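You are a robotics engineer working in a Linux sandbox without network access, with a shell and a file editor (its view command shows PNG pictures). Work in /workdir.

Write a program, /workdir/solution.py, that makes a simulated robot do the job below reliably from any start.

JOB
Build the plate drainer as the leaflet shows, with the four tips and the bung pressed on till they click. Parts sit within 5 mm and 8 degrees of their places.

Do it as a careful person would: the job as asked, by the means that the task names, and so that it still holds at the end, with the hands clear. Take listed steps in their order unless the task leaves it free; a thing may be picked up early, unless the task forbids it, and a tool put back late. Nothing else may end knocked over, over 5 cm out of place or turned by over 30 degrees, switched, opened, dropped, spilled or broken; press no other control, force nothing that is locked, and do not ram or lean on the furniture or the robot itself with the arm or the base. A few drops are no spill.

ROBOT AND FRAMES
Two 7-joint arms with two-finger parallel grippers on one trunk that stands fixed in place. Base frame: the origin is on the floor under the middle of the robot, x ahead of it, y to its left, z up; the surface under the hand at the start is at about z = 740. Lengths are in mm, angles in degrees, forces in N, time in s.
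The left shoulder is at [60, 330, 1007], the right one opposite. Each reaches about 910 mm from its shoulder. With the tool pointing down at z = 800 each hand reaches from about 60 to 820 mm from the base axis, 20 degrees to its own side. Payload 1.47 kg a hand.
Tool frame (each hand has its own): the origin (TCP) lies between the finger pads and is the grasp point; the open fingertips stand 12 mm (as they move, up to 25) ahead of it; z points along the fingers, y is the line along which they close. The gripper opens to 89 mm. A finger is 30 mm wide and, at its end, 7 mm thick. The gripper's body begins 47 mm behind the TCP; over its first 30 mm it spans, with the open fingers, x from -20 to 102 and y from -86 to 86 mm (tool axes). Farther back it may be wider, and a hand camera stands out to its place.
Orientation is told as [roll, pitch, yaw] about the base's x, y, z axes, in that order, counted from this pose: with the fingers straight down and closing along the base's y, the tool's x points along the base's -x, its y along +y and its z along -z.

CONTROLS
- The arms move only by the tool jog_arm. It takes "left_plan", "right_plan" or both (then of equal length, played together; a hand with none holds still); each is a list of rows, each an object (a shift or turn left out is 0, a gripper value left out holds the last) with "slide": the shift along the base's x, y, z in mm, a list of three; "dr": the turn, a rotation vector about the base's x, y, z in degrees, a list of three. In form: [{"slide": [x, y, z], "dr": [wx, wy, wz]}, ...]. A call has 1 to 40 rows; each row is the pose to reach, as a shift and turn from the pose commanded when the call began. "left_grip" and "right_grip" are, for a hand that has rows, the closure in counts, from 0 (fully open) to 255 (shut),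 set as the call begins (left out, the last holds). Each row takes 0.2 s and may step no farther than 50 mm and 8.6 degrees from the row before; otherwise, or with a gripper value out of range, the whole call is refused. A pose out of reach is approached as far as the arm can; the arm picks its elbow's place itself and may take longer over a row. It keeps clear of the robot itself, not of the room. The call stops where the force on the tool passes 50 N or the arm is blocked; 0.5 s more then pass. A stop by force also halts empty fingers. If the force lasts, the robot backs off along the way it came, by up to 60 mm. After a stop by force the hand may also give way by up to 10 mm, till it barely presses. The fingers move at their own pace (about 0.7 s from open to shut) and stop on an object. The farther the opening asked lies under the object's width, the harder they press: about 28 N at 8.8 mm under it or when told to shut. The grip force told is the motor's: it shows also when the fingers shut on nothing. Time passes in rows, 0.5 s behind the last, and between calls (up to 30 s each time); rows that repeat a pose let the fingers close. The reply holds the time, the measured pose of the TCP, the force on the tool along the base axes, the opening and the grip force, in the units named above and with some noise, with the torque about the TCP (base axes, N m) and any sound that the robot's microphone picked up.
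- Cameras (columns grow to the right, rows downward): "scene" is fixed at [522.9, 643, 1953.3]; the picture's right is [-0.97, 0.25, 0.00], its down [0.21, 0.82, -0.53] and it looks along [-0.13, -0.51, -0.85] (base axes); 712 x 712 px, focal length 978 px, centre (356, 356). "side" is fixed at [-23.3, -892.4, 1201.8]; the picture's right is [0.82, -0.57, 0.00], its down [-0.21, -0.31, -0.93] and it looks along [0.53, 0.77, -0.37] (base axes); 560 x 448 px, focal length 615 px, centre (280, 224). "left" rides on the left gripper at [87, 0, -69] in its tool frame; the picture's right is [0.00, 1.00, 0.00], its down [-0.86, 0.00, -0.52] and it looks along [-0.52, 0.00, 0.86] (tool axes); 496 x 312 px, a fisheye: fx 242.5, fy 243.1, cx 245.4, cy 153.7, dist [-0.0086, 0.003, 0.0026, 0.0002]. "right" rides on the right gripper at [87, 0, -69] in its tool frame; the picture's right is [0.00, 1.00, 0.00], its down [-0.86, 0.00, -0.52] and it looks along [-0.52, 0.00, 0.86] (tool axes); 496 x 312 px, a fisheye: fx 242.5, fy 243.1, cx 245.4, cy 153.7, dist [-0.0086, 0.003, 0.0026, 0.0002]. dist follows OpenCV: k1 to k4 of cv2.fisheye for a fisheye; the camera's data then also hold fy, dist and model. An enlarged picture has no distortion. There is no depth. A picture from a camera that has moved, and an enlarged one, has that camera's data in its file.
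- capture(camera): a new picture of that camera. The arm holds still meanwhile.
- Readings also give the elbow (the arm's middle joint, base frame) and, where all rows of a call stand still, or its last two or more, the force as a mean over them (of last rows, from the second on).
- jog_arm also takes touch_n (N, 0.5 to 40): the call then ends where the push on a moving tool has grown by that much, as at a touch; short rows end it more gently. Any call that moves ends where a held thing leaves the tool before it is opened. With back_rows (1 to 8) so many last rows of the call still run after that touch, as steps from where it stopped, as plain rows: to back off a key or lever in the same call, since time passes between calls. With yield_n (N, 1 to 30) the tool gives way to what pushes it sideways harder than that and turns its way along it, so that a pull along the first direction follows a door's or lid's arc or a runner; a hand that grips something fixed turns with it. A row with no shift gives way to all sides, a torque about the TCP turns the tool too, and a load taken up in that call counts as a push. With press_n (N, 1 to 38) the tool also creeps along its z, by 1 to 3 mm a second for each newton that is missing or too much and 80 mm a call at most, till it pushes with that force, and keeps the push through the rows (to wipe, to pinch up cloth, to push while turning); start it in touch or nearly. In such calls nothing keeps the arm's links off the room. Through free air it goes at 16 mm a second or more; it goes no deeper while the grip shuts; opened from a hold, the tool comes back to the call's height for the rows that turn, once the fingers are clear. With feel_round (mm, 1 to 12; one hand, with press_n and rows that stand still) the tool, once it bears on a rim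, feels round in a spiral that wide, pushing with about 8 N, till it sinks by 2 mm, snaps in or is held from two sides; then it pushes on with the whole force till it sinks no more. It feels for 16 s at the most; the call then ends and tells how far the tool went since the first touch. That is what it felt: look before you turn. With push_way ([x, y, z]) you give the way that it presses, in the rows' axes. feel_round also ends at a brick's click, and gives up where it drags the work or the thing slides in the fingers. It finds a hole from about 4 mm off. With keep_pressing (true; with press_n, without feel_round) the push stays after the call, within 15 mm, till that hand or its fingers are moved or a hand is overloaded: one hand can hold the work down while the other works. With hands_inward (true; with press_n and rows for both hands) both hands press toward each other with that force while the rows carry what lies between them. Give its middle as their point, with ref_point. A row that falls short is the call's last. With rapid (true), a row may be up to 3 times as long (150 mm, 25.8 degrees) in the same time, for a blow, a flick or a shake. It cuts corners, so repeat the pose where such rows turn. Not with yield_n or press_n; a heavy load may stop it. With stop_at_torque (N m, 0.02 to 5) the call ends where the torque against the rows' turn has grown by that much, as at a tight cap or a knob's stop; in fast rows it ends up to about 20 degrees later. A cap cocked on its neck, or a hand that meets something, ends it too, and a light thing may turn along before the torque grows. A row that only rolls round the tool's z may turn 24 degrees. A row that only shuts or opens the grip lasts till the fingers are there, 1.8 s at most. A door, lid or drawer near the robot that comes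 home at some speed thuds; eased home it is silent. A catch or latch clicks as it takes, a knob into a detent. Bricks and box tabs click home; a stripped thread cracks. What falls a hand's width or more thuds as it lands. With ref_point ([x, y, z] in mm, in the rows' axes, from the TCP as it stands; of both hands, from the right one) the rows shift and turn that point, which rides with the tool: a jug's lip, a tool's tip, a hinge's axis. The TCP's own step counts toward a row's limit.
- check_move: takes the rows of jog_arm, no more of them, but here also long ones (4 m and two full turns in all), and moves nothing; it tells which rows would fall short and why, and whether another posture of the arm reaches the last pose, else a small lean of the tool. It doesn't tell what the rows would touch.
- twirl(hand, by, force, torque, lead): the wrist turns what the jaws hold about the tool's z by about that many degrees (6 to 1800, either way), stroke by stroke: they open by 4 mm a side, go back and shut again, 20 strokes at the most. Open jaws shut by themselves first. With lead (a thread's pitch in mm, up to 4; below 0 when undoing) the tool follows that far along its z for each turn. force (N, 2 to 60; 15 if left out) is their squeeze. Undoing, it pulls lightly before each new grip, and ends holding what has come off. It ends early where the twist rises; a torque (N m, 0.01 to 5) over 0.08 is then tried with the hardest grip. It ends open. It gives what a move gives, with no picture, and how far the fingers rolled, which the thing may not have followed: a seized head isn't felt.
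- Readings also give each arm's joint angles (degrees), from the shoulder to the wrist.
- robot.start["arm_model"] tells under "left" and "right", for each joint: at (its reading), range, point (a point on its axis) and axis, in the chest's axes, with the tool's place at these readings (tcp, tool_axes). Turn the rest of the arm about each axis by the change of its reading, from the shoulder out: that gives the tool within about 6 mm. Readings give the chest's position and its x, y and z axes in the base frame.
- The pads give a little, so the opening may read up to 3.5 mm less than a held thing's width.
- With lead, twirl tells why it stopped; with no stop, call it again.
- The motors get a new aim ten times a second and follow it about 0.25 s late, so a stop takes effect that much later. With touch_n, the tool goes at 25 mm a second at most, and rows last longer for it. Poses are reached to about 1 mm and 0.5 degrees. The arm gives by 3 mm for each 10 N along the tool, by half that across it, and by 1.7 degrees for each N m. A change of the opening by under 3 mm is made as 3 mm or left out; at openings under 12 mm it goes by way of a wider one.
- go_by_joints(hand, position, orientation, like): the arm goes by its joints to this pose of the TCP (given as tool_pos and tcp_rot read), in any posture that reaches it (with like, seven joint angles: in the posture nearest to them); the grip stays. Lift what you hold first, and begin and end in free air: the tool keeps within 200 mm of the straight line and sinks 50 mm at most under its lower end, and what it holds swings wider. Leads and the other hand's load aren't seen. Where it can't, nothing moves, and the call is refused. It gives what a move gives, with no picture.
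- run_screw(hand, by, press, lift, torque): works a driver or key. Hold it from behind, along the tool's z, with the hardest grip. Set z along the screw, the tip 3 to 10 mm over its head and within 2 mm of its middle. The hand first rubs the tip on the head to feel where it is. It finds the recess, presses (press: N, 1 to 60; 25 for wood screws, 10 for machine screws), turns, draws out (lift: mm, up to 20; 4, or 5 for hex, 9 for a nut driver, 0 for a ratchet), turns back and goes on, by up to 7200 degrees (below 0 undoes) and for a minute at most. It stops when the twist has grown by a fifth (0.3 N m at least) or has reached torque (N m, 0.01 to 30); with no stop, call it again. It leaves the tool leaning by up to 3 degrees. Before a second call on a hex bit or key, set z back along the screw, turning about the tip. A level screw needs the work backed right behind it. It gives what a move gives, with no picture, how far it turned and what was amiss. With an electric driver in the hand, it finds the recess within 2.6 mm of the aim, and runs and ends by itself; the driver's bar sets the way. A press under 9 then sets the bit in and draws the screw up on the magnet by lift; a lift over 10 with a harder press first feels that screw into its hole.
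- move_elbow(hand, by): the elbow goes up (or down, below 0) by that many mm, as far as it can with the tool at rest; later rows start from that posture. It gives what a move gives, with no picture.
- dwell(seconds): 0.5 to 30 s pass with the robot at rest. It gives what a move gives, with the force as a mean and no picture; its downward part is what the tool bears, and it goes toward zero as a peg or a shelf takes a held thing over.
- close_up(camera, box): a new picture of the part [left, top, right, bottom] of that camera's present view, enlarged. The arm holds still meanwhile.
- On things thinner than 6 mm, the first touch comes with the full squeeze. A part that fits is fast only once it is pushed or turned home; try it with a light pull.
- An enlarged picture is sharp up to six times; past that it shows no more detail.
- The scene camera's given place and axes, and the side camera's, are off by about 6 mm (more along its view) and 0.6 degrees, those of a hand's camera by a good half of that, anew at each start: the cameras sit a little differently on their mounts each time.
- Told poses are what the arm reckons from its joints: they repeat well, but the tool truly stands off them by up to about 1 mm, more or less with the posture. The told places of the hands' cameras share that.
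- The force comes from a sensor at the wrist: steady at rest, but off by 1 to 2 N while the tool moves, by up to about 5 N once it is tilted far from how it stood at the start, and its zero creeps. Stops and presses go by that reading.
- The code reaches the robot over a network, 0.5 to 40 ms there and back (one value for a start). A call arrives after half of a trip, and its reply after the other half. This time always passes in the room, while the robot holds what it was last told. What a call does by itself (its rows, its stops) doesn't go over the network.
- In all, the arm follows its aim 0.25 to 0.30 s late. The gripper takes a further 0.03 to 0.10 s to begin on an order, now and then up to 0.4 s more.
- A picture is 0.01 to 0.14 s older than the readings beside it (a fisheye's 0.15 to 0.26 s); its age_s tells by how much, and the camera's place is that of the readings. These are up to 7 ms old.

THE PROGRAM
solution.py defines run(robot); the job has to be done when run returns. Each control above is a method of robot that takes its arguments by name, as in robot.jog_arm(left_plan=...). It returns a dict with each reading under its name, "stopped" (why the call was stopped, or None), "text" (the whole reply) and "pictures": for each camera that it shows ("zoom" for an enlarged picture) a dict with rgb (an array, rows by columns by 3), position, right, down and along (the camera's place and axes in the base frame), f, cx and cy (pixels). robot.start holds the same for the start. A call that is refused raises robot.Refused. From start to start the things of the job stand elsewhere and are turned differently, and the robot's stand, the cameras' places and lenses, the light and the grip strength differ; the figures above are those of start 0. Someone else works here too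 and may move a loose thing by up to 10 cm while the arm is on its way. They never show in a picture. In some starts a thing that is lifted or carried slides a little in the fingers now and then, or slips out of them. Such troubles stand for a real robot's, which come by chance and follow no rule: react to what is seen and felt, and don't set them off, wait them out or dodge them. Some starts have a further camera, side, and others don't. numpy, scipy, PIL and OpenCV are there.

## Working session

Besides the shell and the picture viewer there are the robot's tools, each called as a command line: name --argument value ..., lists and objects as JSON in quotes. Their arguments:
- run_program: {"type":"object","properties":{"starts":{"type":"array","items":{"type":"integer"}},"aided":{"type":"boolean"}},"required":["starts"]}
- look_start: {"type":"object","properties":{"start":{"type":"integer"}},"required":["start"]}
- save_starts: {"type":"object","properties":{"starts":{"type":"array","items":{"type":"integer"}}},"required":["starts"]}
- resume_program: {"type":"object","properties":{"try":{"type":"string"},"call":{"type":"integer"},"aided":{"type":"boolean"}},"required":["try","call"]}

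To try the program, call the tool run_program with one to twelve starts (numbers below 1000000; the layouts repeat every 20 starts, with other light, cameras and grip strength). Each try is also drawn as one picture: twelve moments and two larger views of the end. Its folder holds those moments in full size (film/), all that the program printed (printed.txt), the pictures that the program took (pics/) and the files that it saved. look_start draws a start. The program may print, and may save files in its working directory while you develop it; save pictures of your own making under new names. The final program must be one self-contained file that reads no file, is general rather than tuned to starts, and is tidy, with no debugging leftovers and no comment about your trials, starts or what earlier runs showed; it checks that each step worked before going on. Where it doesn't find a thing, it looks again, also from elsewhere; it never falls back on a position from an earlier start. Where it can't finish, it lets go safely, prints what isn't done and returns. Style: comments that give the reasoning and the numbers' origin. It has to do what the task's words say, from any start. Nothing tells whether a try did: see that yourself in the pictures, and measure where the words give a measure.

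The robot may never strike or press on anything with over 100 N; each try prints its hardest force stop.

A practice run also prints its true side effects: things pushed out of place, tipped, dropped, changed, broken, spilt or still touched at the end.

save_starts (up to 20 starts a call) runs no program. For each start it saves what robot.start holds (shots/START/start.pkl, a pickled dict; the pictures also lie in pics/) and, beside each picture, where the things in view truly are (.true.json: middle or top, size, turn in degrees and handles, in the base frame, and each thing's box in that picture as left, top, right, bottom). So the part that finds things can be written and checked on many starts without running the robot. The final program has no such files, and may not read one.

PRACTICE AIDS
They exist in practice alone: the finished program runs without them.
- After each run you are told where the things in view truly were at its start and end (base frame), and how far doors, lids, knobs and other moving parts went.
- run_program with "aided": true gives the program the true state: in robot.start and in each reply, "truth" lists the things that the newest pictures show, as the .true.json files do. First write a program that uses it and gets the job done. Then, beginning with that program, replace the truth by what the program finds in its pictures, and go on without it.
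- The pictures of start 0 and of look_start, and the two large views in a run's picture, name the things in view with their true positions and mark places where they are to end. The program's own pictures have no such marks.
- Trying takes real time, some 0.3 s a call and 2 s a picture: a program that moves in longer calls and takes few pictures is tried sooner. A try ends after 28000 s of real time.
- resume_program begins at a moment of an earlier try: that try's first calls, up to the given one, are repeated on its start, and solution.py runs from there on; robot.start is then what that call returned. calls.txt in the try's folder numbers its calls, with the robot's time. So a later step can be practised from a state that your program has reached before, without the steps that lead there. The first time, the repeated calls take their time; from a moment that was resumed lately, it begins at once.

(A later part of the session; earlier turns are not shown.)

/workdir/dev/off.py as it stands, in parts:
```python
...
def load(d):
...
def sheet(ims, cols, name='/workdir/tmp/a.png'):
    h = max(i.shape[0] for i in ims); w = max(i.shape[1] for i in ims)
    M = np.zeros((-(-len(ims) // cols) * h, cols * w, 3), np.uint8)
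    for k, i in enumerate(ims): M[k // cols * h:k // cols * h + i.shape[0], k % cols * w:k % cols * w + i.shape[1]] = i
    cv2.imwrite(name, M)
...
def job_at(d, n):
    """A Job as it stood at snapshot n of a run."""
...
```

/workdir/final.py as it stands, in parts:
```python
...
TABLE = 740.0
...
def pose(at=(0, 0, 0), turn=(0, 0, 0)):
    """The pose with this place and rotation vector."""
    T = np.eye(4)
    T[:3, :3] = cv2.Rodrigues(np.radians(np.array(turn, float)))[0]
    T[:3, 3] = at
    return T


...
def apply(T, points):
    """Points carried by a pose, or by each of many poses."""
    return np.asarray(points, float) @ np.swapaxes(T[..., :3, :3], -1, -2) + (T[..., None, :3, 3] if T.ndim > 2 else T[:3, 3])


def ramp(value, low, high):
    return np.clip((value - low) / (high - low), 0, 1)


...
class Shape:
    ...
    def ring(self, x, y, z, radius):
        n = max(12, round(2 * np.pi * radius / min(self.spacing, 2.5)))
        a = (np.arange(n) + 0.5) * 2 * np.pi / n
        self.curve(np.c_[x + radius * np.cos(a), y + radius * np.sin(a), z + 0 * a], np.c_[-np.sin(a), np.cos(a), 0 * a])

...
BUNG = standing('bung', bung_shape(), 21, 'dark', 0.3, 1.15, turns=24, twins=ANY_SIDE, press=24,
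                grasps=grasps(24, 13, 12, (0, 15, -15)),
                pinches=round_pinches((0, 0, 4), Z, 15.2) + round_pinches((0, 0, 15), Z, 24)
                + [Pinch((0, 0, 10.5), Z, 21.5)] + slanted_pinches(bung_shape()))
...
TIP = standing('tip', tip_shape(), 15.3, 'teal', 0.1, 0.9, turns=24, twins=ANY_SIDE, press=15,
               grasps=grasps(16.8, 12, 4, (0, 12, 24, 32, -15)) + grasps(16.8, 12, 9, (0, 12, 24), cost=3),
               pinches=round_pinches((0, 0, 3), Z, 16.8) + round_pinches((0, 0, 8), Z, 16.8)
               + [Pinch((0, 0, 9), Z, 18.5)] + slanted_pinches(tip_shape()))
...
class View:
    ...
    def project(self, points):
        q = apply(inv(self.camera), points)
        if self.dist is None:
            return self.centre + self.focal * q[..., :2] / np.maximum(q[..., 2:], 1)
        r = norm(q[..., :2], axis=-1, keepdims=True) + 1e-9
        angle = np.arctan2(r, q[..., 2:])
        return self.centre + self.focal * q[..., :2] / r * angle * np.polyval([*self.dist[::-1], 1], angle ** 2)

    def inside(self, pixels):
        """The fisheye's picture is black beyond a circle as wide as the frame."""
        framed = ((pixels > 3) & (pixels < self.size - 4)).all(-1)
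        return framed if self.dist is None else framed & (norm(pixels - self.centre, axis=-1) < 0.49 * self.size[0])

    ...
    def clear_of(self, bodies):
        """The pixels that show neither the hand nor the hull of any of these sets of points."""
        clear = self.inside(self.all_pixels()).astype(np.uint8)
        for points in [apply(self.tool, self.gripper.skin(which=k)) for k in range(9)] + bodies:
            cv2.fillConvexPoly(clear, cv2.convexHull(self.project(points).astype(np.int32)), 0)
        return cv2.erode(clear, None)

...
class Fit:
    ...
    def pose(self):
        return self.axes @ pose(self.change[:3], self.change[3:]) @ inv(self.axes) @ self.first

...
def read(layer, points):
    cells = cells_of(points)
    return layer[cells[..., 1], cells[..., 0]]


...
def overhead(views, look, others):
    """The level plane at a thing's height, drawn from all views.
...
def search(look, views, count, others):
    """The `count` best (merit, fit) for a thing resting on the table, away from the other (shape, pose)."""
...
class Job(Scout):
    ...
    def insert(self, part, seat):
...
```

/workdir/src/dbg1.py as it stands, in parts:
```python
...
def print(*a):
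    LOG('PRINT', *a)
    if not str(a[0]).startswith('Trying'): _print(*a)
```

```bash
cd /workdir; ls -d runs/*start3 runs/*start23 runs/*start12 runs/*start32; grep -n "search dark" runs/02[0-6]_*/log.txt | cut -c1-170; cat src/p2c_hunt.py | tail -40; cat src/p4_scene.py | sed -n 1,130p
```

```text
runs/008_start12
runs/008_start3
runs/013_start3
runs/020_start12
runs/020_start23
runs/021_start12
runs/023_start12
runs/025_start12
runs/026_start3
runs/020_start11/log.txt:92:  search dark 21 [('1.42/0.56', [373, -295, 739, 0, 0, 0])]
runs/020_start12/log.txt:92:  search dark 21 [('1.06/0.42', [457, -107, 740, 0, 0, 0])]
runs/020_start12/log.txt:108:  search dark 21 [('1.09/0.44', [456, -108, 740, 0, 0, 0])]
runs/020_start13/log.txt:92:  search dark 21 [('1.40/0.57', [356, -274, 739, 0, 0, 0])]
runs/020_start14/log.txt:91:  search dark 21 [('1.22/0.49', [310, 80, 740, 0, 0, 0])]
runs/020_start15/log.txt:92:  search dark 21 [('1.39/0.50', [289, -161, 740, 0, 0, 0])]
runs/020_start16/log.txt:92:  search dark 21 [('1.34/0.56', [461, -224, 739, 0, 0, 0])]
runs/020_start17/log.txt:92:  search dark 21 [('1.40/0.59', [497, -291, 740, 0, 0, 0])]
runs/020_start18/log.txt:91:  search dark 21 [('1.52/0.63', [304, -267, 740, 0, 0, 0])]
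runs/020_start19/log.txt:92:  search dark 21 [('1.38/0.47', [636, -417, 740, 0, 0, 0])]
runs/020_start21/log.txt:91:  search dark 21 [('1.43/0.59', [228, -264, 740, 0, 0, 0])]
runs/020_start23/log.txt:92:  search dark 21 [('1.00/0.39', [315, 317, 739, 0, 0, 0])]
runs/020_start23/log.txt:108:  search dark 21 [('1.13/0.45', [544, -444, 740, 0, 0, 0])]
runs/020_start24/log.txt:92:  search dark 21 [('1.36/0.55', [336, -211, 739, 0, 0, 0])]
runs/021_start1/log.txt:92:  search dark 21 [('1.38/0.53', [228, -265, 740, 0, 0, 0])]
runs/021_start11/log.txt:92:  search dark 21 [('1.39/0.53', [373, -294, 739, 0, 0, 0])]
runs/021_start12/log.txt:92:  search dark 21 [('1.04/0.42', [453, -108, 738, 0, 0, 0])]
runs/021_start12/log.txt:108:  search dark 21 [('1.06/0.45', [453, -107, 738, 0, 0, 0])]
runs/021_start13/log.txt:92:  search dark 21 [('1.44/0.59', [355, -273, 740, 0, 0, 0])]
runs/023_start1/log.txt:96:  search dark 21 [('1.35/0.53', [230, -264, 741, 0, 0, 0])]
runs/023_start11/log.txt:95:  search dark 21 [('1.47/0.59', [373, -295, 739, 0, 0, 0])]
runs/023_start12/log.txt:95:  search dark 21 [('1.15/0.48', [453, -107, 739, 0, 0, 0])]
runs/023_start13/log.txt:95:  search dark 21 [('1.47/0.60', [356, -274, 739, 0, 0, 0])]
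runs/024_start20/log.txt:94:  search dark 21 [('1.24/0.45', [285, -379, 740, 0, 0, 0])]
runs/024_start22/log.txt:96:  search dark 21 [('1.20/0.50', [354, -401, 740, 0, 0, 0])]
runs/024_start25/log.txt:95:  search dark 21 [('1.38/0.55', [421, -363, 740, 0, 0, 0])]
runs/024_start26/log.txt:95:  search dark 21 [('1.30/0.54', [338, -303, 740, 0, 0, 0])]
runs/024_start27/log.txt:94:  search dark 21 [('1.34/0.53', [329, -85, 740, 0, 0, 0])]
runs/024_start28/log.txt:94:  search dark 21 [('1.31/0.48', [255, -201, 740, 0, 0, 0])]
runs/024_start29/log.txt:95:  search dark 21 [('1.52/0.68', [305, -315, 740, 0, 0, 0])]
runs/024_start30/log.txt:95:  search dark 21 [('1.50/0.60', [342, -294, 739, 0, 0, 0])]
runs/024_start31/log.txt:94:  search dark 21 [('1.39/0.63', [372, -293, 740, 0, 0, 0])]
runs/024_start44/log.txt:95:  search dark 21 [('1.39/0.55', [337, -211, 740, 0, 0, 0])]
runs/024_start51/log.txt:129:  search dark 21 [('1.38/0.58', [373, -294, 739, 0, 0, 0])]
runs/024_start64/log.txt:95:  search dark 21 [('1.41/0.59', [336, -209, 740, 0, 0, 0])]
runs/025_start11/log.txt:94:  search dark 21 [('1.47/0.60', [373, -294, 739, 0, 0, 0])]
runs/025_start12/log.txt:95:  search dark 21 [('1.21/0.53', [453, -107, 739, 0, 0, 0])]
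runs/025_start13/log.txt:95:  search dark 21 [('1.48/0.61', [356, -274, 739, 0, 0, 0])]
runs/025_start2/log.txt:95:  search dark 21 [('1.36/0.52', [352, -400, 740, 0, 0, 0])]
runs/026_start0/log.txt:94:  search dark 21 [('1.23/0.48', [285, -382, 740, 0, 0, 0])]
runs/026_start11/log.txt:94:  search dark 21 [('1.44/0.59', [373, -293, 739, 0, 0, 0])]
runs/026_start3/log.txt:95:  search dark 21 [('0.86/0.37', [317, 318, 739, 0, 0, 0])]
runs/026_start3/log.txt:111:  search dark 21 [('0.86/0.36', [318, 318, 739, 0, 0, 0])]
runs/026_start3/log.txt:943:  search dark 21 [('1.16/0.41', [318, 323, 740, 0, 0, 0])]
runs/026_start5/log.txt:95:  search dark 21 [('1.38/0.55', [421, -364, 740, 0, 0, 0])]
runs/026_start6/log.txt:95:  search dark 21 [('1.50/0.53', [339, -301, 740, 0, 0, 0])]
runs/026_start7/log.txt:94:  search dark 21 [('1.47/0.62', [330, -84, 740, 0, 0, 0])]
        turn = Rotation.from_rotvec(direction * random.uniform(0, 2 * np.pi, (n, 1))) \
            * Rotation.from_rotvec(np.pi * unit(direction + edge[:, 3:6]))
        middles = self.corner + self.STEP * peaks[peak] + turn.apply(shape.middle - edge[:, :3])

        def poses_of(turn, middles):
            poses = np.tile(np.eye(4), (len(middles), 1, 1))
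            poses[:, :3, :3], poses[:, :3, 3] = turn.as_matrix(), middles - turn.apply(shape.middle)
            return poses

        score = self.score(edges[:35], poses_of(turn, middles))
        for keep, shift in ((1000, 5), (500, 4), (250, 3), (200, 3), (150, 2), (100, 2), (100, 1), (100, 1)):
            best = np.repeat(np.argsort(-score)[:keep], 16)
            step = shift * random.normal(size=(keep, 16, 6)) * random.random((keep, 16, 1))
            step[:, 0] = 0
            step = step.reshape(-1, 6)
            turn = turn[best] * Rotation.from_rotvec(step[:, 3:] / np.maximum(shape.reach, 8))
            middles = middles[best] + step[:, :3]
            score = self.score(edges, poses_of(turn, middles))
            best = score.reshape(keep, 16).argmax(1) + 16 * np.arange(keep)
            turn, middles, score = turn[best], middles[best], score[best]
        poses, found = poses_of(turn, middles), []
        for k in np.argsort(-score):
            if len(found) < count and all(norm(middles[k] - middles[other]) > 10 for other in found):
                found.append(k)
        return [(score[k], poses[k]) for k in found]


def fit_fallen(kind, T, views, scene, shift, twins=()):
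    """The best fit near `T`, of the part itself and of each of these other ways to lie."""
    shape = kind.shape
    if twins is ANY_SIDE:
        T = pose(apply(T, shape.middle) - shape.middle)
    play = np.r_[(shift,) * 3, np.minimum(np.degrees(shift / shape.reach), 12)] * (1, 1, 1, 1, 1, kind.turns == 2)
    starts = [T @ kind.turned(*twin) for twin in itertools.product([(0, 0, 0), *twins], kind.slides)] if twins else [T]
    fits = [Fit(shape, start, views, play, others=scene.others()) for start in starts]
    for fit in fits:  # the drain's boss would pass for a bung that is sunk in the floor
        fit.support = fit.support * (fit.seen > 12) - 0.08 * max(scene.sunk(shape, fit.pose) - 3, 0)
    # Of those that fit about equally well, the right one explains most edges: the holder's inner rim, say.
    top = max(fit.support for fit in fits)
    return max((fit for fit in fits if fit.support > top - 0.1), key=lambda fit: (fit.support - 0.55 * top) * fit.seen)


# ---------------------------------------------------------------- what is on the table

CRUISE = TABLE + 143  # an empty hand travels above the tallest part, a prong with its tip (130 mm)


class Thing:
    """Something on the table. It goes along with its parent: a stand, the part it sits in, or a hand."""

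    def __init__(self, kind, local, parent=None):
        self.kind, self.local, self.parent = kind, local, parent
        self.lost = False  # it is only somewhere near its pose
        self.fallen = False  # it lies or leans in some way of its own
        self.grasp = None  # while it is held
        self.tries = 0  # to put it in, since it was grasped
        self.origin = self.pose  # where it was last picked up
        self.shoved_from = []

    @property
    def pose(self):
        return self.local if self.parent is None else self.parent.pose @ self.local

    def put(self, T, parent):
        self.local, self.parent = T if parent is None else inv(parent.pose) @ T, parent

    @property
    def points(self):
        return apply(self.pose, self.kind.shape.edges[:, :3])

    @property
    def middle(self):
        return apply(self.pose, self.kind.shape.middle)


@dataclass(eq=False)
class Seat:
    """Where a part belongs: `locals` on the parts of the seats in `bearers`, `depth` below where it first meets them."""
    kind: Kind
    bearers: list
    locals: list
    depth: float
    part: Thing = None

    @property
    def hosts(self):
        return [seat.part for seat in self.bearers]

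    @property
    def pose(self):
        """Upright, even where the host leans: what counts is where the part goes in."""
        entries = [host.pose @ raised(local, self.depth) for host, local in zip(self.hosts, self.locals)]
        return raised(flat(*np.mean([T[:3, 3] for T in entries], axis=0), yaw_of(entries[0])), -self.depth)

    def take(self, part):
        self.part, part.parent, part.local, part.fallen = part, self.hosts[0], self.locals[0], False

    def holds(self, T):
        """Whether a part at `T` is in this seat: its foot within 3 mm, and leaning by no more than its play allows."""
        off = inv(self.pose) @ T @ self.kind.symmetries
        return ((norm(off[:, :3, 3], axis=1) < 3) & (tilt_of(off) < 5) & (abs(yaw_of(off)) < 8)).any()


def leaflet_steps(base):
    """The seats of the leaflet's steps 2 to 8; the base of step 1 stays where it lies."""
    def in_base(kind, places, z, depth, yaw=0):
        return [Seat(kind, [Seat(BASE, [], [], 0, base)], [flat(x, y, z, yaw)], depth) for x, y in places]

    rails, prongs, holder = in_base(RAIL, RAIL_SEATS, FLOOR, 16), in_base(PRONG, SOCKETS, FLOOR, 22), in_base(HOLDER, [POCKET], FLOOR, 12, 90)
    return [rails,
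            [Seat(HOOP, list(rails), [flat(x, -42, 0, 90), flat(x, 42, 0, 90)], 22) for x in RAIL_HOLES],
            in_base(BUNG, [DRAIN], 8.5, 9.5),
            prongs,
            [Seat(TIP, [prong], [flat(0, 0, 104)], 10) for prong in prongs],
            holder,
            [Seat(DIVIDER, holder, [flat(x, 0, 4.5, 90)], 82.5) for x in (-15, 15)]]


class Scene:
    def __init__(self):
        self.things, self.steps = [], []
        self.clutter = np.zeros(GRID.shape[:2], np.uint8)  # where something else lies
        self.safe = np.zeros(GRID.shape[:2], np.uint8)  # where there surely is table

    def known(self, *but):
        return [thing for thing in self.things if thing not in but and not thing.lost]

    def others(self, *but):
        return [(thing.kind.shape, thing.pose) for thing in self.known(*but)]

    def held_by(self, hand):
        return next((thing for thing in self.things if thing.parent is hand), None)

    def loose(self, kind):
        fitted = [seat.part for seats in self.steps for seat in seats]
        return [thing for thing in self.things if thing.kind is kind and thing not in fitted]

    def open_seats(self):
        return [seat for seat in itertools.chain(*self.steps) if seat.part is None]

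    def has_room_for(self, kind, T):
        """False where what was seen at `T` is just another part of the kind, which is known to be there."""
        return all(norm(thing.middle - apply(T, kind.shape.middle)) > 9 for thing in self.known() if thing.kind is kind)

    def sunk(self, shape, T):
        """How deep a shape at `T` would be in the table or in the base's floor."""
        points = shape.underside(T)
        floor = TABLE + FLOOR * (abs(apply(inv(self.things[0].pose), points)[:, :2]) < BASE.shape.bounds[1, :2]).all(1)
        return max((floor - points[:, 2]).max(), 0)

    def map_table(self, views):
        """The table reaches at least as far as the things that stand on it. What is neither table nor kit is clutter."""
        paint(self.safe, np.vstack([thing.points for thing in self.things]), 1)
        table = overhead(views, Look(None, 0, 'grey', 0, 0), self.others())[..., 3]
        covered = np.zeros_like(self.safe)
        for thing in self.things:
            paint(covered, thing.points, 1)
        foreign = np.uint8(table < 0.35) * (1 - widened(covered, 20))
        regions = cv2.connectedComponents(1 - cv2.morphologyEx(foreign, cv2.MORPH_OPEN, np.ones((2, 2))), connectivity=4)[1]
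        self.clutter = np.uint8(regions != read(regions, self.things[0].middle))

    def terrain(self, *but, clutter=45):
        """The height of everything; clutter is taken for 45 mm, more than the caps and rings next door have."""
        heights = np.float32(TABLE + clutter * self.clutter)
        boxes = np.vstack([apply(thing.pose, thing.kind.shape.boxes) for thing in self.known(*but)])
        for box in boxes[np.argsort(boxes[..., 2].max(1))]:
            paint(heights, box, float(box[:, 2].max()))
        return heights

    def risk(self, *but):ls: cannot access 'runs/*start32': No such file or directory
```

```bash
cd /workdir; cat > tmp/b1.py <<'E'
from dev.off import *
import sys
def setup(d):
    H, V = load(d)
    j, S = job_at(d, 0)
    for v in V: pass
    for name, h in H.items():
        h.grey = S['grey'][name]
        h.mount = [v for v in V[:S['view']] if v.hand is h][-1].e['mount']
    return H, V, j, S
if __name__ == '__main__':
  for d in sys.argv[1:]:
    d = 'runs/' + d
    H, V, j, S = setup(d)
    L = open(d + '/log.txt').read()
    sv = [v for v in V[:S['view']] if v.tag.startswith('survey') or v.n < 2]
    print(d, [(v.n, v.tag) for v in V[:S['view']]])
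    others = [(t.kind.shape, t.pose) for t in j.scene.things if t.kind not in (BUNG, TIP)]
    for m, f in search(BUNG.look, sv, 8, others): print('  %.2f %.2f' % (m, f.support), np.round(f.pose[:3, 3]))
E
PYTHONPATH=. python3 tmp/b1.py 026_start3 025_start12; sed -n 85,115p runs/026_start3/log.txt | cut -c1-200
```

```text
     fit base [16] sup 0.84 n 775 [0.0, 0.0, 0.5, -0.0, -0.1, 0.0]
     fit base [18] sup 0.84 n 723 [-0.4, -0.1, -0.9, -0.2, -0.0, 0.0]
     fit other [19, 20] sup 0.96 n 45 [-0.1, -0.3, -0.2, -0.0, 0.0, 0.1]
     fit other [21] sup 1.00 n 90 [-0.2, -0.2, 0.2, -0.1, 0.0, 0.1]
  search grey 1 [('1.49/0.73', [689, -133, 739, 0, 0, -9])]
  search wood 21.3 [('1.56/0.66', [372, -198, 739, 0, 0, 93]), ('1.56/0.70', [320, 49, 739, 0, 0, 89])]
  search teal 87.3 [('1.57/0.62', [555, -379, 740, 0, 0, 176])]
  search wood 27 [('1.44/0.59', [486, 180, 740, 0, 0, 90])]
  search wood 24.7 [('1.51/0.63', [514, -292, 741, 0, 0, 83])]
  search grey 105 [('1.27/0.55', [447, -400, 739, 0, 0, 81])]
  search dark 21 [('0.86/0.37', [317, 318, 739, 0, 0, 0])]
== survey  t=92
   l t123.4 n4 [522.7, -110.4, 909.4] hd-92 ln0 miss [0.2, -0.2, -0.4, 0.0, 0.1, -0.0] F [-0.3, -0.1, 0.3] op 36.8 J[13, 45, 46, 74, -32, 74, -32] P[582, 0, 67, -48]  
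   l t126.6 n13 [379.5, 170.5, 1029.4] hd0 ln10 miss [-0.6, -0.5, 0.5, -0.2, -0.1, -0.2] F [0.1, -0.4, 0.2] op 88.8 J[-19, -41, 37, 136, 23, 69, 6] P[352, 5, 64, 31]  
   look v022 left survey 
   l t128.3 n6 [600.1, 170.4, 1030.2] hd-0 ln20 miss [0.2, -0.4, -0.2, 0.1, 0.0, 0.3] F [0.6, -0.3, 0.3] op 88.8 J[-37, 4, 57, 109, -13, 49, 26] P[471, 8, 48, 22]  
   look v023 left survey 
   l t130.9 n9 [579.9, 489.9, 1029.5] hd0 ln20 miss [-0.3, 0.1, 0.4, -0.1, 0.1, -0.1] F [0.1, -0.5, 0.3] op 88.8 J[-50, -1, 30, 114, 9, 48, -24] P[454, 8, 47, -23]  
   look v024 left survey 
   l t132.8 n7 [330.2, 499.7, 1030.4] hd30 ln0 miss [0.0, 0.4, -0.4, 0.0, 0.3, -0.0] F [0.3, -0.1, 0.1] op 88.8 J[-61, -35, 22, 135, 13, 77, -15] P[362, 0, 75, -2]  
   r t135.2 n9 [379.5, -169.3, 1028.9] hd0 ln10 miss [-0.7, -0.7, 1.0, 0.0, -0.2, -0.1] F [0.3, -0.3, -0.5] op 88.0 J[-8, -36, 30, 137, 15, 66, 12] P[353, 5, 64, -31]  
   look v025 right survey 
   r t137.0 n6 [600.0, -170.3, 1029.2] hd-0 ln20 miss [-0.3, 0.3, 0.8, -0.3, -0.3, -0.0] F [0.4, -0.1, -0.8] op 88.0 J[-19, 3, 38, 109, -11, 49, 25] P[472, 8, 48, -23]  
   look v026 right survey 
   r t139.5 n9 [579.9, -490.6, 1030.3] hd-0 ln20 miss [0.0, 0.6, -0.3, -0.0, -0.0, 0.0] F [0.1, -0.5, -0.8] op 88.0 J[-34, -1, 14, 114, 9, 48, -24] P[455, 8, 48, 24]  
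   look v027 right survey 
  search dark 21 [('0.86/0.36', [318, 318, 739, 0, 0, 0])]
  search teal 15.3 [('1.22/0.46', [527, 297, 740, 0, 0, 0]), ('1.18/0.47', [399, 295, 740, 0, 0, 0]), ('1.16/0.44', [345, 241, 740, 0, 0, 0]), ('1.15/0.42', [278, 56, 739, 0, 0, 0])]
== plan rail t=140
   snap 0
   plan left cost 1.8 lean 0 at [372.0, -198.0, 739.0] w 22 world lean 0  0.0sTraceback (most recent call last):
  File "/workdir/tmp/b1.py", line 1, in <module>
    from dev.off import *
  File "/workdir/dev/off.py", line 5, in <module>
    exec(compile(build('p1_geom', 'p1b_kit', 'p2_view', 'p2b_search', 'p2c_hunt', 'p3_hand', 'p4_scene', 'p5_plan', 'p6_job'), 'lib', 'exec'))
    ~~~~^^^^^^^^^^^^^^^^^^^^^^^^^^^^^^^^^^^^^^^^^^^^^^^^^^^^^^^^^^^^^^^^^^^^^^^^^^^^^^^^^^^^^^^^^^^^^^^^^^^^^^^^^^^^^^^^^^^^^^^^^^^^^^^^^^^^^^
  File "lib", line 13, in <module>
    return out
    ^^^^^^
ModuleNotFoundError: No module named 'cv2'
```

```bash
cd /workdir; head -5 tmp/y3.py; sed -i 's/^from dev.off import \*/import sys; sys.path.insert(0, "\/workdir"); from dev.off import */' tmp/b1.py; python3 tmp/b1.py 026_start3 025_start12
```

```text
import sys; sys.path.insert(0,'dev')
from mock import *
def go(j,part):
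    seat=next(s for s in j.scene.open_seats() if s.kind is part.kind); m=mock(j); plan=j.planner.plan; log=[]
    for h in j.hands: h.state[h.name+'_joint angles']=[0]*5+[70,h.roll(h.pose)*h.roll_sign]
runs/026_start3 [(0, 'survey '), (1, 'survey '), (2, 'survey '), (3, 'survey '), (4, 'calibrate '), (5, 'calibrate '), (6, 'calibrate '), (7, 'calibrate '), (8, 'calibrate '), (9, 'calibrate '), (10, 'calibrate '), (11, 'calibrate '), (12, 'calibrate '), (13, 'calibrate '), (14, 'calibrate '), (15, 'calibrate '), (16, 'calibrate '), (17, 'calibrate '), (18, 'calibrate '), (19, 'calibrate '), (20, 'calibrate '), (21, 'calibrate '), (22, 'survey '), (23, 'survey '), (24, 'survey '), (25, 'survey '), (26, 'survey '), (27, 'survey ')]
  0.91 0.37 [318. 320. 739.]
  0.78 0.42 [400. 354. 740.]
  0.73 0.32 [449. 439. 740.]
  0.71 0.36 [400. 595. 740.]
  0.69 0.21 [395. 443. 740.]
  0.69 0.31 [ 545. -443.  740.]
  0.59 0.23 [348. 238. 740.]
  0.57 0.19 [ 551. -612.  740.]
runs/025_start12 [(0, 'survey '), (1, 'survey '), (2, 'survey '), (3, 'survey '), (4, 'calibrate '), (5, 'calibrate '), (6, 'calibrate '), (7, 'calibrate '), (8, 'calibrate '), (9, 'calibrate '), (10, 'calibrate '), (11, 'calibrate '), (12, 'calibrate '), (13, 'calibrate '), (14, 'calibrate '), (15, 'calibrate '), (16, 'calibrate '), (17, 'calibrate '), (18, 'calibrate '), (19, 'calibrate '), (20, 'calibrate '), (21, 'calibrate ')]
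  1.17 0.55 [ 453. -106.  740.]
  1.03 0.43 [417. 371. 740.]
  1.02 0.34 [497. 487. 740.]
  0.99 0.48 [599. 608. 740.]
  0.90 0.45 [499. 402. 740.]
  0.86 0.43 [508. 650. 740.]
  0.82 0.39 [552. 490. 740.]
  0.74 0.25 [391. 249. 740.]
```

```bash
cd /workdir; cat > tmp/b2.py <<'E'
import sys; sys.path.insert(0, "/workdir"); sys.path.insert(0,'/workdir/tmp')
from b1 import *
d='runs/'+sys.argv[1]; P=np.array(eval(sys.argv[2]),float)
H,V,j,S=setup(d)
ims=[]
for v in V[:S['view']]:
    q=v.project(P[None])
    if v.inside(q)[0] and v.focal[0]<400:
        x,y=q[0].astype(int); r=36
        im=cv2.copyMakeBorder(v.rgb[:,:,::-1],r,r,r,r,0)[y:y+2*r,x:x+2*r]
        im=cv2.resize(im,None,fx=4,fy=4,interpolation=cv2.INTER_CUBIC); cv2.putText(im,str(v.n),(4,20),0,.7,(0,255,255),2); ims.append(im)
sheet(ims,5)
E
python3 tmp/b2.py 026_start3 '(545,-443,755)'
```

```text
(no output)
```

View /workdir/tmp/a.png

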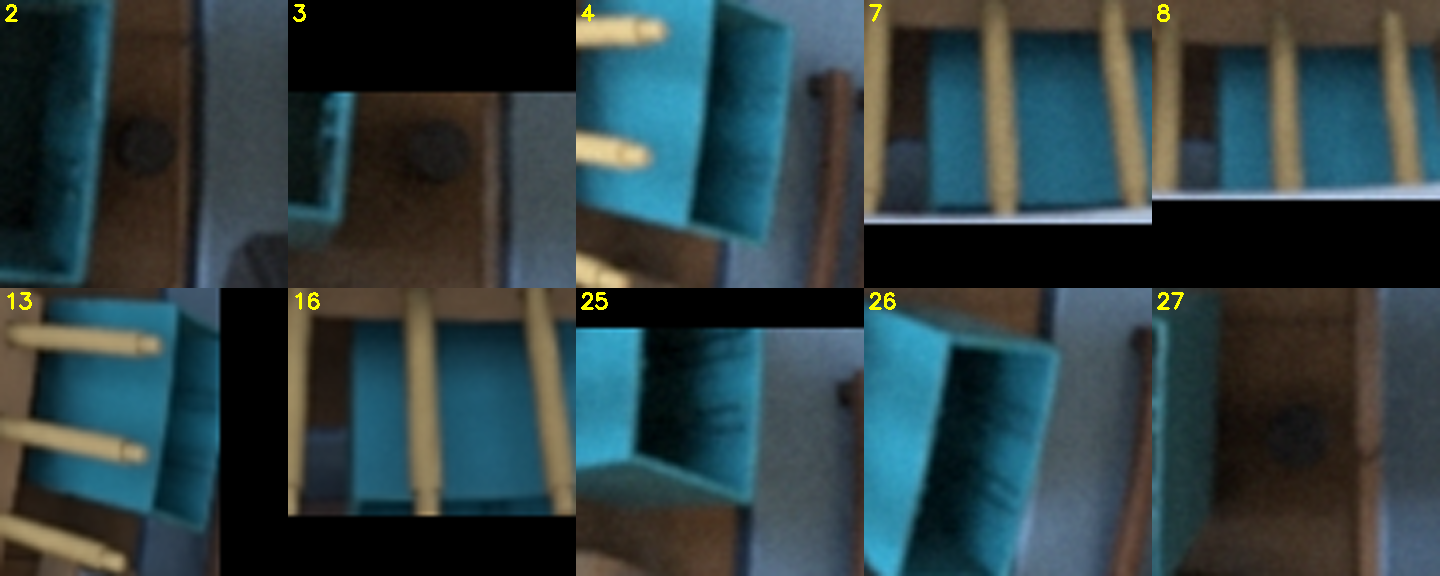

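```bash
cd /workdir; cat > tmp/b3.py <<'E'
import sys; sys.path.insert(0, "/workdir"); sys.path.insert(0,'/workdir/tmp')
from b1 import *
import re
for d in sorted(glob.glob('runs/02[3456]_start*'))+['runs/020_start23']:
    try: H,V,j,S=setup(d)
    except Exception as e: continue
    P=[t for t in j.scene.things if t.kind is BUNG]
    P=P[0].pose[:3,3] if P and not d.endswith('start3') else np.array([545,-443,740.])
    others=[(t.kind.shape,t.pose) for t in j.scene.things if t.kind not in (BUNG,TIP)]
    tall=[apply(T,s.edges[:,:3]) for s,T in others]; tall=[o for o in tall if o[:,2].max()>TABLE+61]
    out=[]
    for v in V[:S['view']]:
        if not v.tag.startswith('survey'): continue
        a=np.radians(np.arange(0,360,15)); ring=lambda r,z:P+np.c_[r*np.cos(a),r*np.sin(a),np.full(24,z)]
        qi=v.project(np.vstack([ring(3,21),ring(7,21)])); qo=v.project(np.vstack([ring(24,21),ring(28,21)]))
        if not v.inside(qo).all() or v.clear_of(tall)[qi[:,1].astype(int),qi[:,0].astype(int)].mean()<.9: continue
        f=lambda q:(np.median(v.rgb[q[:,1].astype(int),q[:,0].astype(int)],0)+4)/v.hand.grey
        s=lambda c:'%.2f %.2f %.2f'%(np.log(c[0]/c[1]),np.log(c[2]/c[1]),c.mean())
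        out.append(s(f(qi))+' | '+s(f(qo)))
    print(d[5:], '   '.join(out[:3]))
E
python3 tmp/b3.py
```

```text
023_start1 0.05 -0.07 0.40 | 0.26 -0.27 0.48
023_start11 0.07 -0.09 0.33 | 0.29 -0.39 0.34   0.05 -0.07 0.40 | 0.30 -0.31 0.42
023_start12 0.00 -0.03 0.40 | 0.27 -0.32 0.49   0.03 -0.01 0.50 | 0.25 -0.21 0.60
023_start13 0.03 -0.05 0.38 | 0.30 -0.34 0.45   0.07 -0.08 0.40 | 0.33 -0.31 0.48
024_start20 0.05 -0.07 0.42 | 0.30 -0.40 0.48
024_start22 0.11 -0.20 0.39 | 0.33 -0.44 0.48   0.08 -0.21 0.37 | 0.35 -0.43 0.48
024_start25 0.05 -0.13 0.31 | 0.33 -0.40 0.39   0.07 -0.08 0.31 | 0.31 -0.39 0.40
024_start26 0.03 -0.04 0.51 | 0.29 -0.35 0.57
024_start27 0.07 -0.02 0.28 | 0.32 -0.40 0.36   0.04 -0.05 0.43 | 0.27 -0.25 0.45
024_start28 0.09 -0.09 0.23 | 0.31 -0.35 0.34
024_start29 0.05 -0.09 0.39 | 0.26 -0.31 0.49
024_start30 0.03 -0.07 0.29 | 0.27 -0.35 0.37   0.04 -0.06 0.33 | 0.29 -0.31 0.41
024_start31 0.02 -0.06 0.38 | 0.27 -0.40 0.39   0.05 -0.06 0.50 | 0.29 -0.39 0.57
024_start44 0.03 -0.08 0.33 | 0.27 -0.38 0.48   0.05 -0.03 0.37 | 0.28 -0.33 0.52
024_start51 0.01 -0.05 0.37 | 0.27 -0.34 0.40   0.03 -0.06 0.47 | 0.28 -0.34 0.55
024_start64 0.03 -0.04 0.37 | 0.25 -0.32 0.52   0.02 -0.02 0.47 | 0.22 -0.23 0.63
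025_start11 0.08 -0.08 0.37 | 0.26 -0.39 0.38   0.05 -0.07 0.45 | 0.29 -0.31 0.45
025_start12 0.01 -0.02 0.41 | 0.25 -0.32 0.50   -0.00 -0.01 0.49 | 0.26 -0.24 0.59
025_start13 0.02 -0.04 0.39 | 0.31 -0.34 0.45   0.07 -0.06 0.39 | 0.33 -0.32 0.46
025_start2 0.07 -0.07 0.34 | 0.36 -0.43 0.39   0.06 -0.07 0.34 | 0.33 -0.40 0.42
026_start0 0.01 -0.03 0.41 | 0.33 -0.34 0.48
026_start11 0.07 -0.10 0.37 | 0.29 -0.39 0.37   0.08 -0.07 0.45 | 0.30 -0.30 0.46
026_start3 0.11 -0.23 0.19 | 0.28 -0.39 0.30   0.08 -0.16 0.18 | 0.38 -0.48 0.25
026_start5 0.07 -0.10 0.34 | 0.33 -0.42 0.41   0.07 -0.14 0.33 | 0.31 -0.41 0.41
026_start6 0.00 -0.02 0.27 | 0.28 -0.32 0.31   0.01 -0.02 0.35 | 0.29 -0.30 0.38
026_start7 0.07 -0.09 0.37 | 0.34 -0.44 0.48   0.04 -0.05 0.37 | 0.27 -0.27 0.44
020_start23 0.09 -0.13 0.23 | 0.18 -0.41 0.34   0.04 -0.09 0.28 | 0.33 -0.41 0.34
```

```bash
cd /workdir; grep -n "colour" src/p2c_hunt.py src/p4_scene.py src/p5_plan.py | cut -c1-200; cat > tmp/b4.py <<'E'
import sys; sys.path.insert(0, "/workdir"); sys.path.insert(0,'/workdir/tmp')
from b1 import *
import dev.off as O
old=O.colour_shares
def mk(a,b,c,d_):
    def cs(rgb,grey):
        r=old(rgb,grey)
        rgb = (rgb + np.float32(4)) / np.float32(grey)
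        red, blue, light = np.log(rgb[..., 0] / rgb[..., 1]), np.log(rgb[..., 2] / rgb[..., 1]), rgb.mean(2)
        r['dark']=ramp(abs(red)+abs(blue),a,b)*ramp(light,c,d_)
        return r
    return cs
for d in sorted(glob.glob('runs/024_start*'))+['runs/025_start12','runs/023_start12','runs/026_start3','runs/020_start23','runs/026_start0']:
    try: H,V,j,S=setup(d)
    except Exception as e: continue
    P=[t for t in j.scene.things if t.kind is BUNG]
    P=P[0].pose[:3,3] if P and not d.endswith('start3') else np.array([545,-443,740.])
    others=[(t.kind.shape,t.pose) for t in j.scene.things if t.kind not in (BUNG,TIP)]
    sv=[v for v in V[:22] if v.tag.startswith('survey') or v.n in (4,13)]
    out=[]
    for cs in (old, mk(.5,.3,.65,.45), mk(.5,.33,.7,.5)):
        O.colour_shares=cs
        R=search(BUNG.look,sv,8,others)
        k=[i for i,(m,f) in enumerate(R) if norm(f.pose[:2,3]-P[:2])<9]
        out.append('rank %s true %.2f false %.2f'%(k[:1], R[k[0]][0] if k else 0, max(m for i,(m,f) in enumerate(R) if i not in k)))
    print(d[5:],' | '.join(out),flush=True)
E
python3 tmp/b4.py
```

```text
src/p2c_hunt.py:9:    how much of the part's colour is seen there.
src/p2c_hunt.py:24:        self.edges, self.colour = total[..., :9].reshape(105, 105, 50, 3, 3), total[..., 9]
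src/p2c_hunt.py:27:        known, colour = self.scene.known(), self.kind.colour
src/p2c_hunt.py:35:        share = clear * colour_shares(view.rgb, view.hand.grey).get(colour, 0.0)
src/p2c_hunt.py:39:            if thing.kind.colour == colour:
src/p2c_hunt.py:49:        index = np.clip(np.rint((points - self.corner) / self.STEP).astype(int), 0, np.array(self.colour.shape) - 1)
src/p2c_hunt.py:57:        if self.kind.colour:  # its colour should fill it and end round it
src/p2c_hunt.py:58:            inner, outer = (self.colour[self.voxels(apply(poses, shell))] for shell in self.shells)
src/p2c_hunt.py:67:        strength = norm(self.edges, axis=(3, 4)) / 2.45 + 0.4 * self.colour
024_start20 rank [0] true 1.19 false 1.00 | rank [0] true 1.35 false 1.15 | rank [0] true 1.36 false 1.14
024_start22 rank [0] true 1.15 false 0.98 | rank [0] true 1.29 false 1.11 | rank [0] true 1.31 false 1.12
024_start25 rank [0] true 1.27 false 1.00 | rank [0] true 1.32 false 1.09 | rank [0] true 1.33 false 1.05
024_start26 rank [0] true 0.90 false 0.87 | rank [0] true 1.11 false 0.93 | rank [0] true 1.17 false 0.94
024_start27 rank [0] true 1.20 false 0.87 | rank [0] true 1.26 false 0.86 | rank [0] true 1.26 false 0.83
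024_start28 rank [0] true 1.24 false 1.06 | rank [0] true 1.30 false 1.03 | rank [0] true 1.31 false 1.03
024_start29 rank [0] true 0.99 false 0.91 | rank [0] true 1.07 false 0.93 | rank [0] true 1.08 false 0.95
024_start30 rank [0] true 1.39 false 0.99 | rank [0] true 1.46 false 1.10 | rank [0] true 1.47 false 1.10
024_start31 rank [0] true 1.25 false 0.84 | rank [0] true 1.40 false 0.87 | rank [0] true 1.45 false 0.90
024_start44 rank [0] true 1.24 false 0.86 | rank [0] true 1.31 false 0.88 | rank [0] true 1.32 false 0.84
024_start51 rank [0] true 1.11 false 0.88 | rank [0] true 1.27 false 0.92 | rank [0] true 1.30 false 0.97
024_start64 rank [0] true 1.28 false 0.90 | rank [0] true 1.42 false 1.00 | rank [0] true 1.43 false 1.01
025_start12 rank [0] true 1.23 false 0.99 | rank [0] true 1.36 false 1.07 | rank [0] true 1.37 false 1.04
023_start12 rank [0] true 1.26 false 0.97 | rank [0] true 1.38 false 1.06 | rank [0] true 1.38 false 1.00
026_start3 rank [] true 0.00 false 0.89 | rank [] true 0.00 false 1.07 | rank [] true 0.00 false 1.01
020_start23 rank [1] true 1.03 false 1.03 | rank [1] true 1.08 false 1.11 | rank [1] true 1.08 false 1.12
026_start0 rank [0] true 1.11 false 0.74 | rank [0] true 1.26 false 0.90 | rank [0] true 1.27 false 0.92
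```

```bash
cd /workdir; cat > tmp/b5.py <<'E'
import sys; sys.path.insert(0, "/workdir"); sys.path.insert(0,'/workdir/tmp')
from b1 import *
import dev.off as O
exec(open('tmp/b4.py').read().split('for d in')[0].split('import dev.off as O')[1])
O.colour_shares=mk(.5,.33,.7,.5)
d='runs/026_start3'
H,V,j,S=setup(d)
others=[(t.kind.shape,t.pose) for t in j.scene.things if t.kind not in (BUNG,TIP)]
sv=[v for v in V[:22] if v.tag.startswith('survey') or v.n in (4,13)]
L=overhead(sv,BUNG.look,others)
im=np.dstack([L[...,2],L[...,3],norm(L[...,:2],axis=2)])
im=np.uint8(np.clip(im,0,1)*255).transpose(1,0,2)[::-1,::-1]
sheet([cv2.resize(im,None,fx=2.6,fy=2.6,interpolation=cv2.INTER_NEAREST)],1)
E
python3 tmp/b5.py; sed -n 1,95p src/p2_view.py
```

```text
# ---------------------------------------------------------------- pictures

class View:
    """One picture of a hand camera, with the hand as it stood."""

    def __init__(self, hand, picture):
        self.hand, self.tool, self.gripper = hand, hand.pose, gripper_shape(hand.opening)
        self.rgb, self.dist = picture['rgb'], picture.get('dist')
        self.focal = np.array([picture['f'], picture.get('fy', picture['f'])])
        self.centre = np.array([picture['cx'], picture['cy']]) - 0.5  # told with pixel middles at 0.5
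        self.size = np.array(self.rgb.shape[1::-1])
        self.slopes = None

    @property
    def camera(self):
        return self.tool @ self.hand.mount

    def project(self, points):
        q = apply(inv(self.camera), points)
        if self.dist is None:
            return self.centre + self.focal * q[..., :2] / np.maximum(q[..., 2:], 1)
        r = norm(q[..., :2], axis=-1, keepdims=True) + 1e-9
        angle = np.arctan2(r, q[..., 2:])
        return self.centre + self.focal * q[..., :2] / r * angle * np.polyval([*self.dist[::-1], 1], angle ** 2)

    def inside(self, pixels):
        """The fisheye's picture is black beyond a circle as wide as the frame."""
        framed = ((pixels > 3) & (pixels < self.size - 4)).all(-1)
        return framed if self.dist is None else framed & (norm(pixels - self.centre, axis=-1) < 0.49 * self.size[0])

    def all_pixels(self):
        return np.dstack(np.meshgrid(*map(np.arange, self.size)))

    def rays(self):
        """The direction of each pixel of a wide picture; the fisheye's angle grows almost evenly."""
        offset = (self.all_pixels() - self.centre) / self.focal
        angle = norm(offset, axis=2, keepdims=True)
        return np.dstack([unit(offset) * np.sin(angle), np.cos(angle)]) @ self.camera[:3, :3].T

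    def clear_of(self, bodies):
        """The pixels that show neither the hand nor the hull of any of these sets of points."""
        clear = self.inside(self.all_pixels()).astype(np.uint8)
        for points in [apply(self.tool, self.gripper.skin(which=k)) for k in range(9)] + bodies:
            cv2.fillConvexPoly(clear, cv2.convexHull(self.project(points).astype(np.int32)), 0)
        return cv2.erode(clear, None)

    def behind_fingers(self, points):
        back = inv(self.tool)
        return self.gripper.hides(apply(back, points), self.hand.mount[:3, 3], grow=0.8)

    def profiles(self, pixels, normals, offsets):
        """Along each normal: how steep the picture is, and how much that looks like this edge (up to 1)."""
        if self.slopes is None:
            self.slopes = slopes_of(self.rgb)
        dx, dy, noise = self.slopes
        tangents = normals[:, ::-1] * (-1, 1)
        gx = gy = 0
        for beside in (-1.5, 0, 1.5):
            at = ((pixels + beside * tangents)[:, None] + offsets[:, None] * normals[:, None]).astype(np.float32)
            gx, gy = gx + cv2.remap(dx, at, None, cv2.INTER_LINEAR) / 3, gy + cv2.remap(dy, at, None, cv2.INTER_LINEAR) / 3
        nx, ny = normals[:, 0, None, None], normals[:, 1, None, None]
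        across, along = ((gx * nx + gy * ny) ** 2).sum(2), ((gy * nx - gx * ny) ** 2).sum(2)
        return np.sqrt(across), np.maximum(across - 2 * along, 0) / (across + along + noise ** 2)


def slopes_of(rgb):
    """Gradients of brightness and two colour differences, and the size that mere grain gives them."""
    mix = np.float32([[1 / 3, 1 / 3, 1 / 3], [0.7, 0, -0.7], [-0.5, 1, -0.5]])
    smooth = cv2.GaussianBlur(cv2.transform(rgb.astype(np.float32), mix), (0, 0), 0.7)
    dx, dy = (cv2.Sobel(smooth, cv2.CV_32F, k, 1 - k, scale=1 / 8) for k in (1, 0))
    return dx, dy, 0.5 + 1.5 * np.median(np.sqrt((dx ** 2 + dy ** 2).sum(2))[::3, ::3])


class Outline:
    """What one view should show of a shape: pixels, normals, and how a change of pose shifts them."""

    def __init__(self, view, shape, T, axes, others):
        eye = view.camera[:3, 3]
        own_eye = apply(inv(T), eye)
        own = shape.outline(own_eye)
        points = apply(T, own)
        pixels = view.project(points)
        keep = np.flatnonzero(view.inside(pixels))
        if shape is not view.gripper:
            keep = keep[~view.behind_fingers(points[keep])]
            for other, where in [(shape, T), *others]:
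                if other.opaque:
                    back = inv(where)
                    keep = keep[~other.hides(apply(back, points[keep]), apply(back, eye))]
        points, pixels = points[keep], pixels[keep]
        slope = np.stack([view.project(points + 0.1 * axis) - pixels for axis in np.eye(3)], 2) / 0.1
        tangents = np.einsum('nij,nj->ni', slope, shape.edges[keep, 3:6] @ T[:3, :3].T)
        normals = unit(tangents[:, ::-1] * (-1, 1))
```

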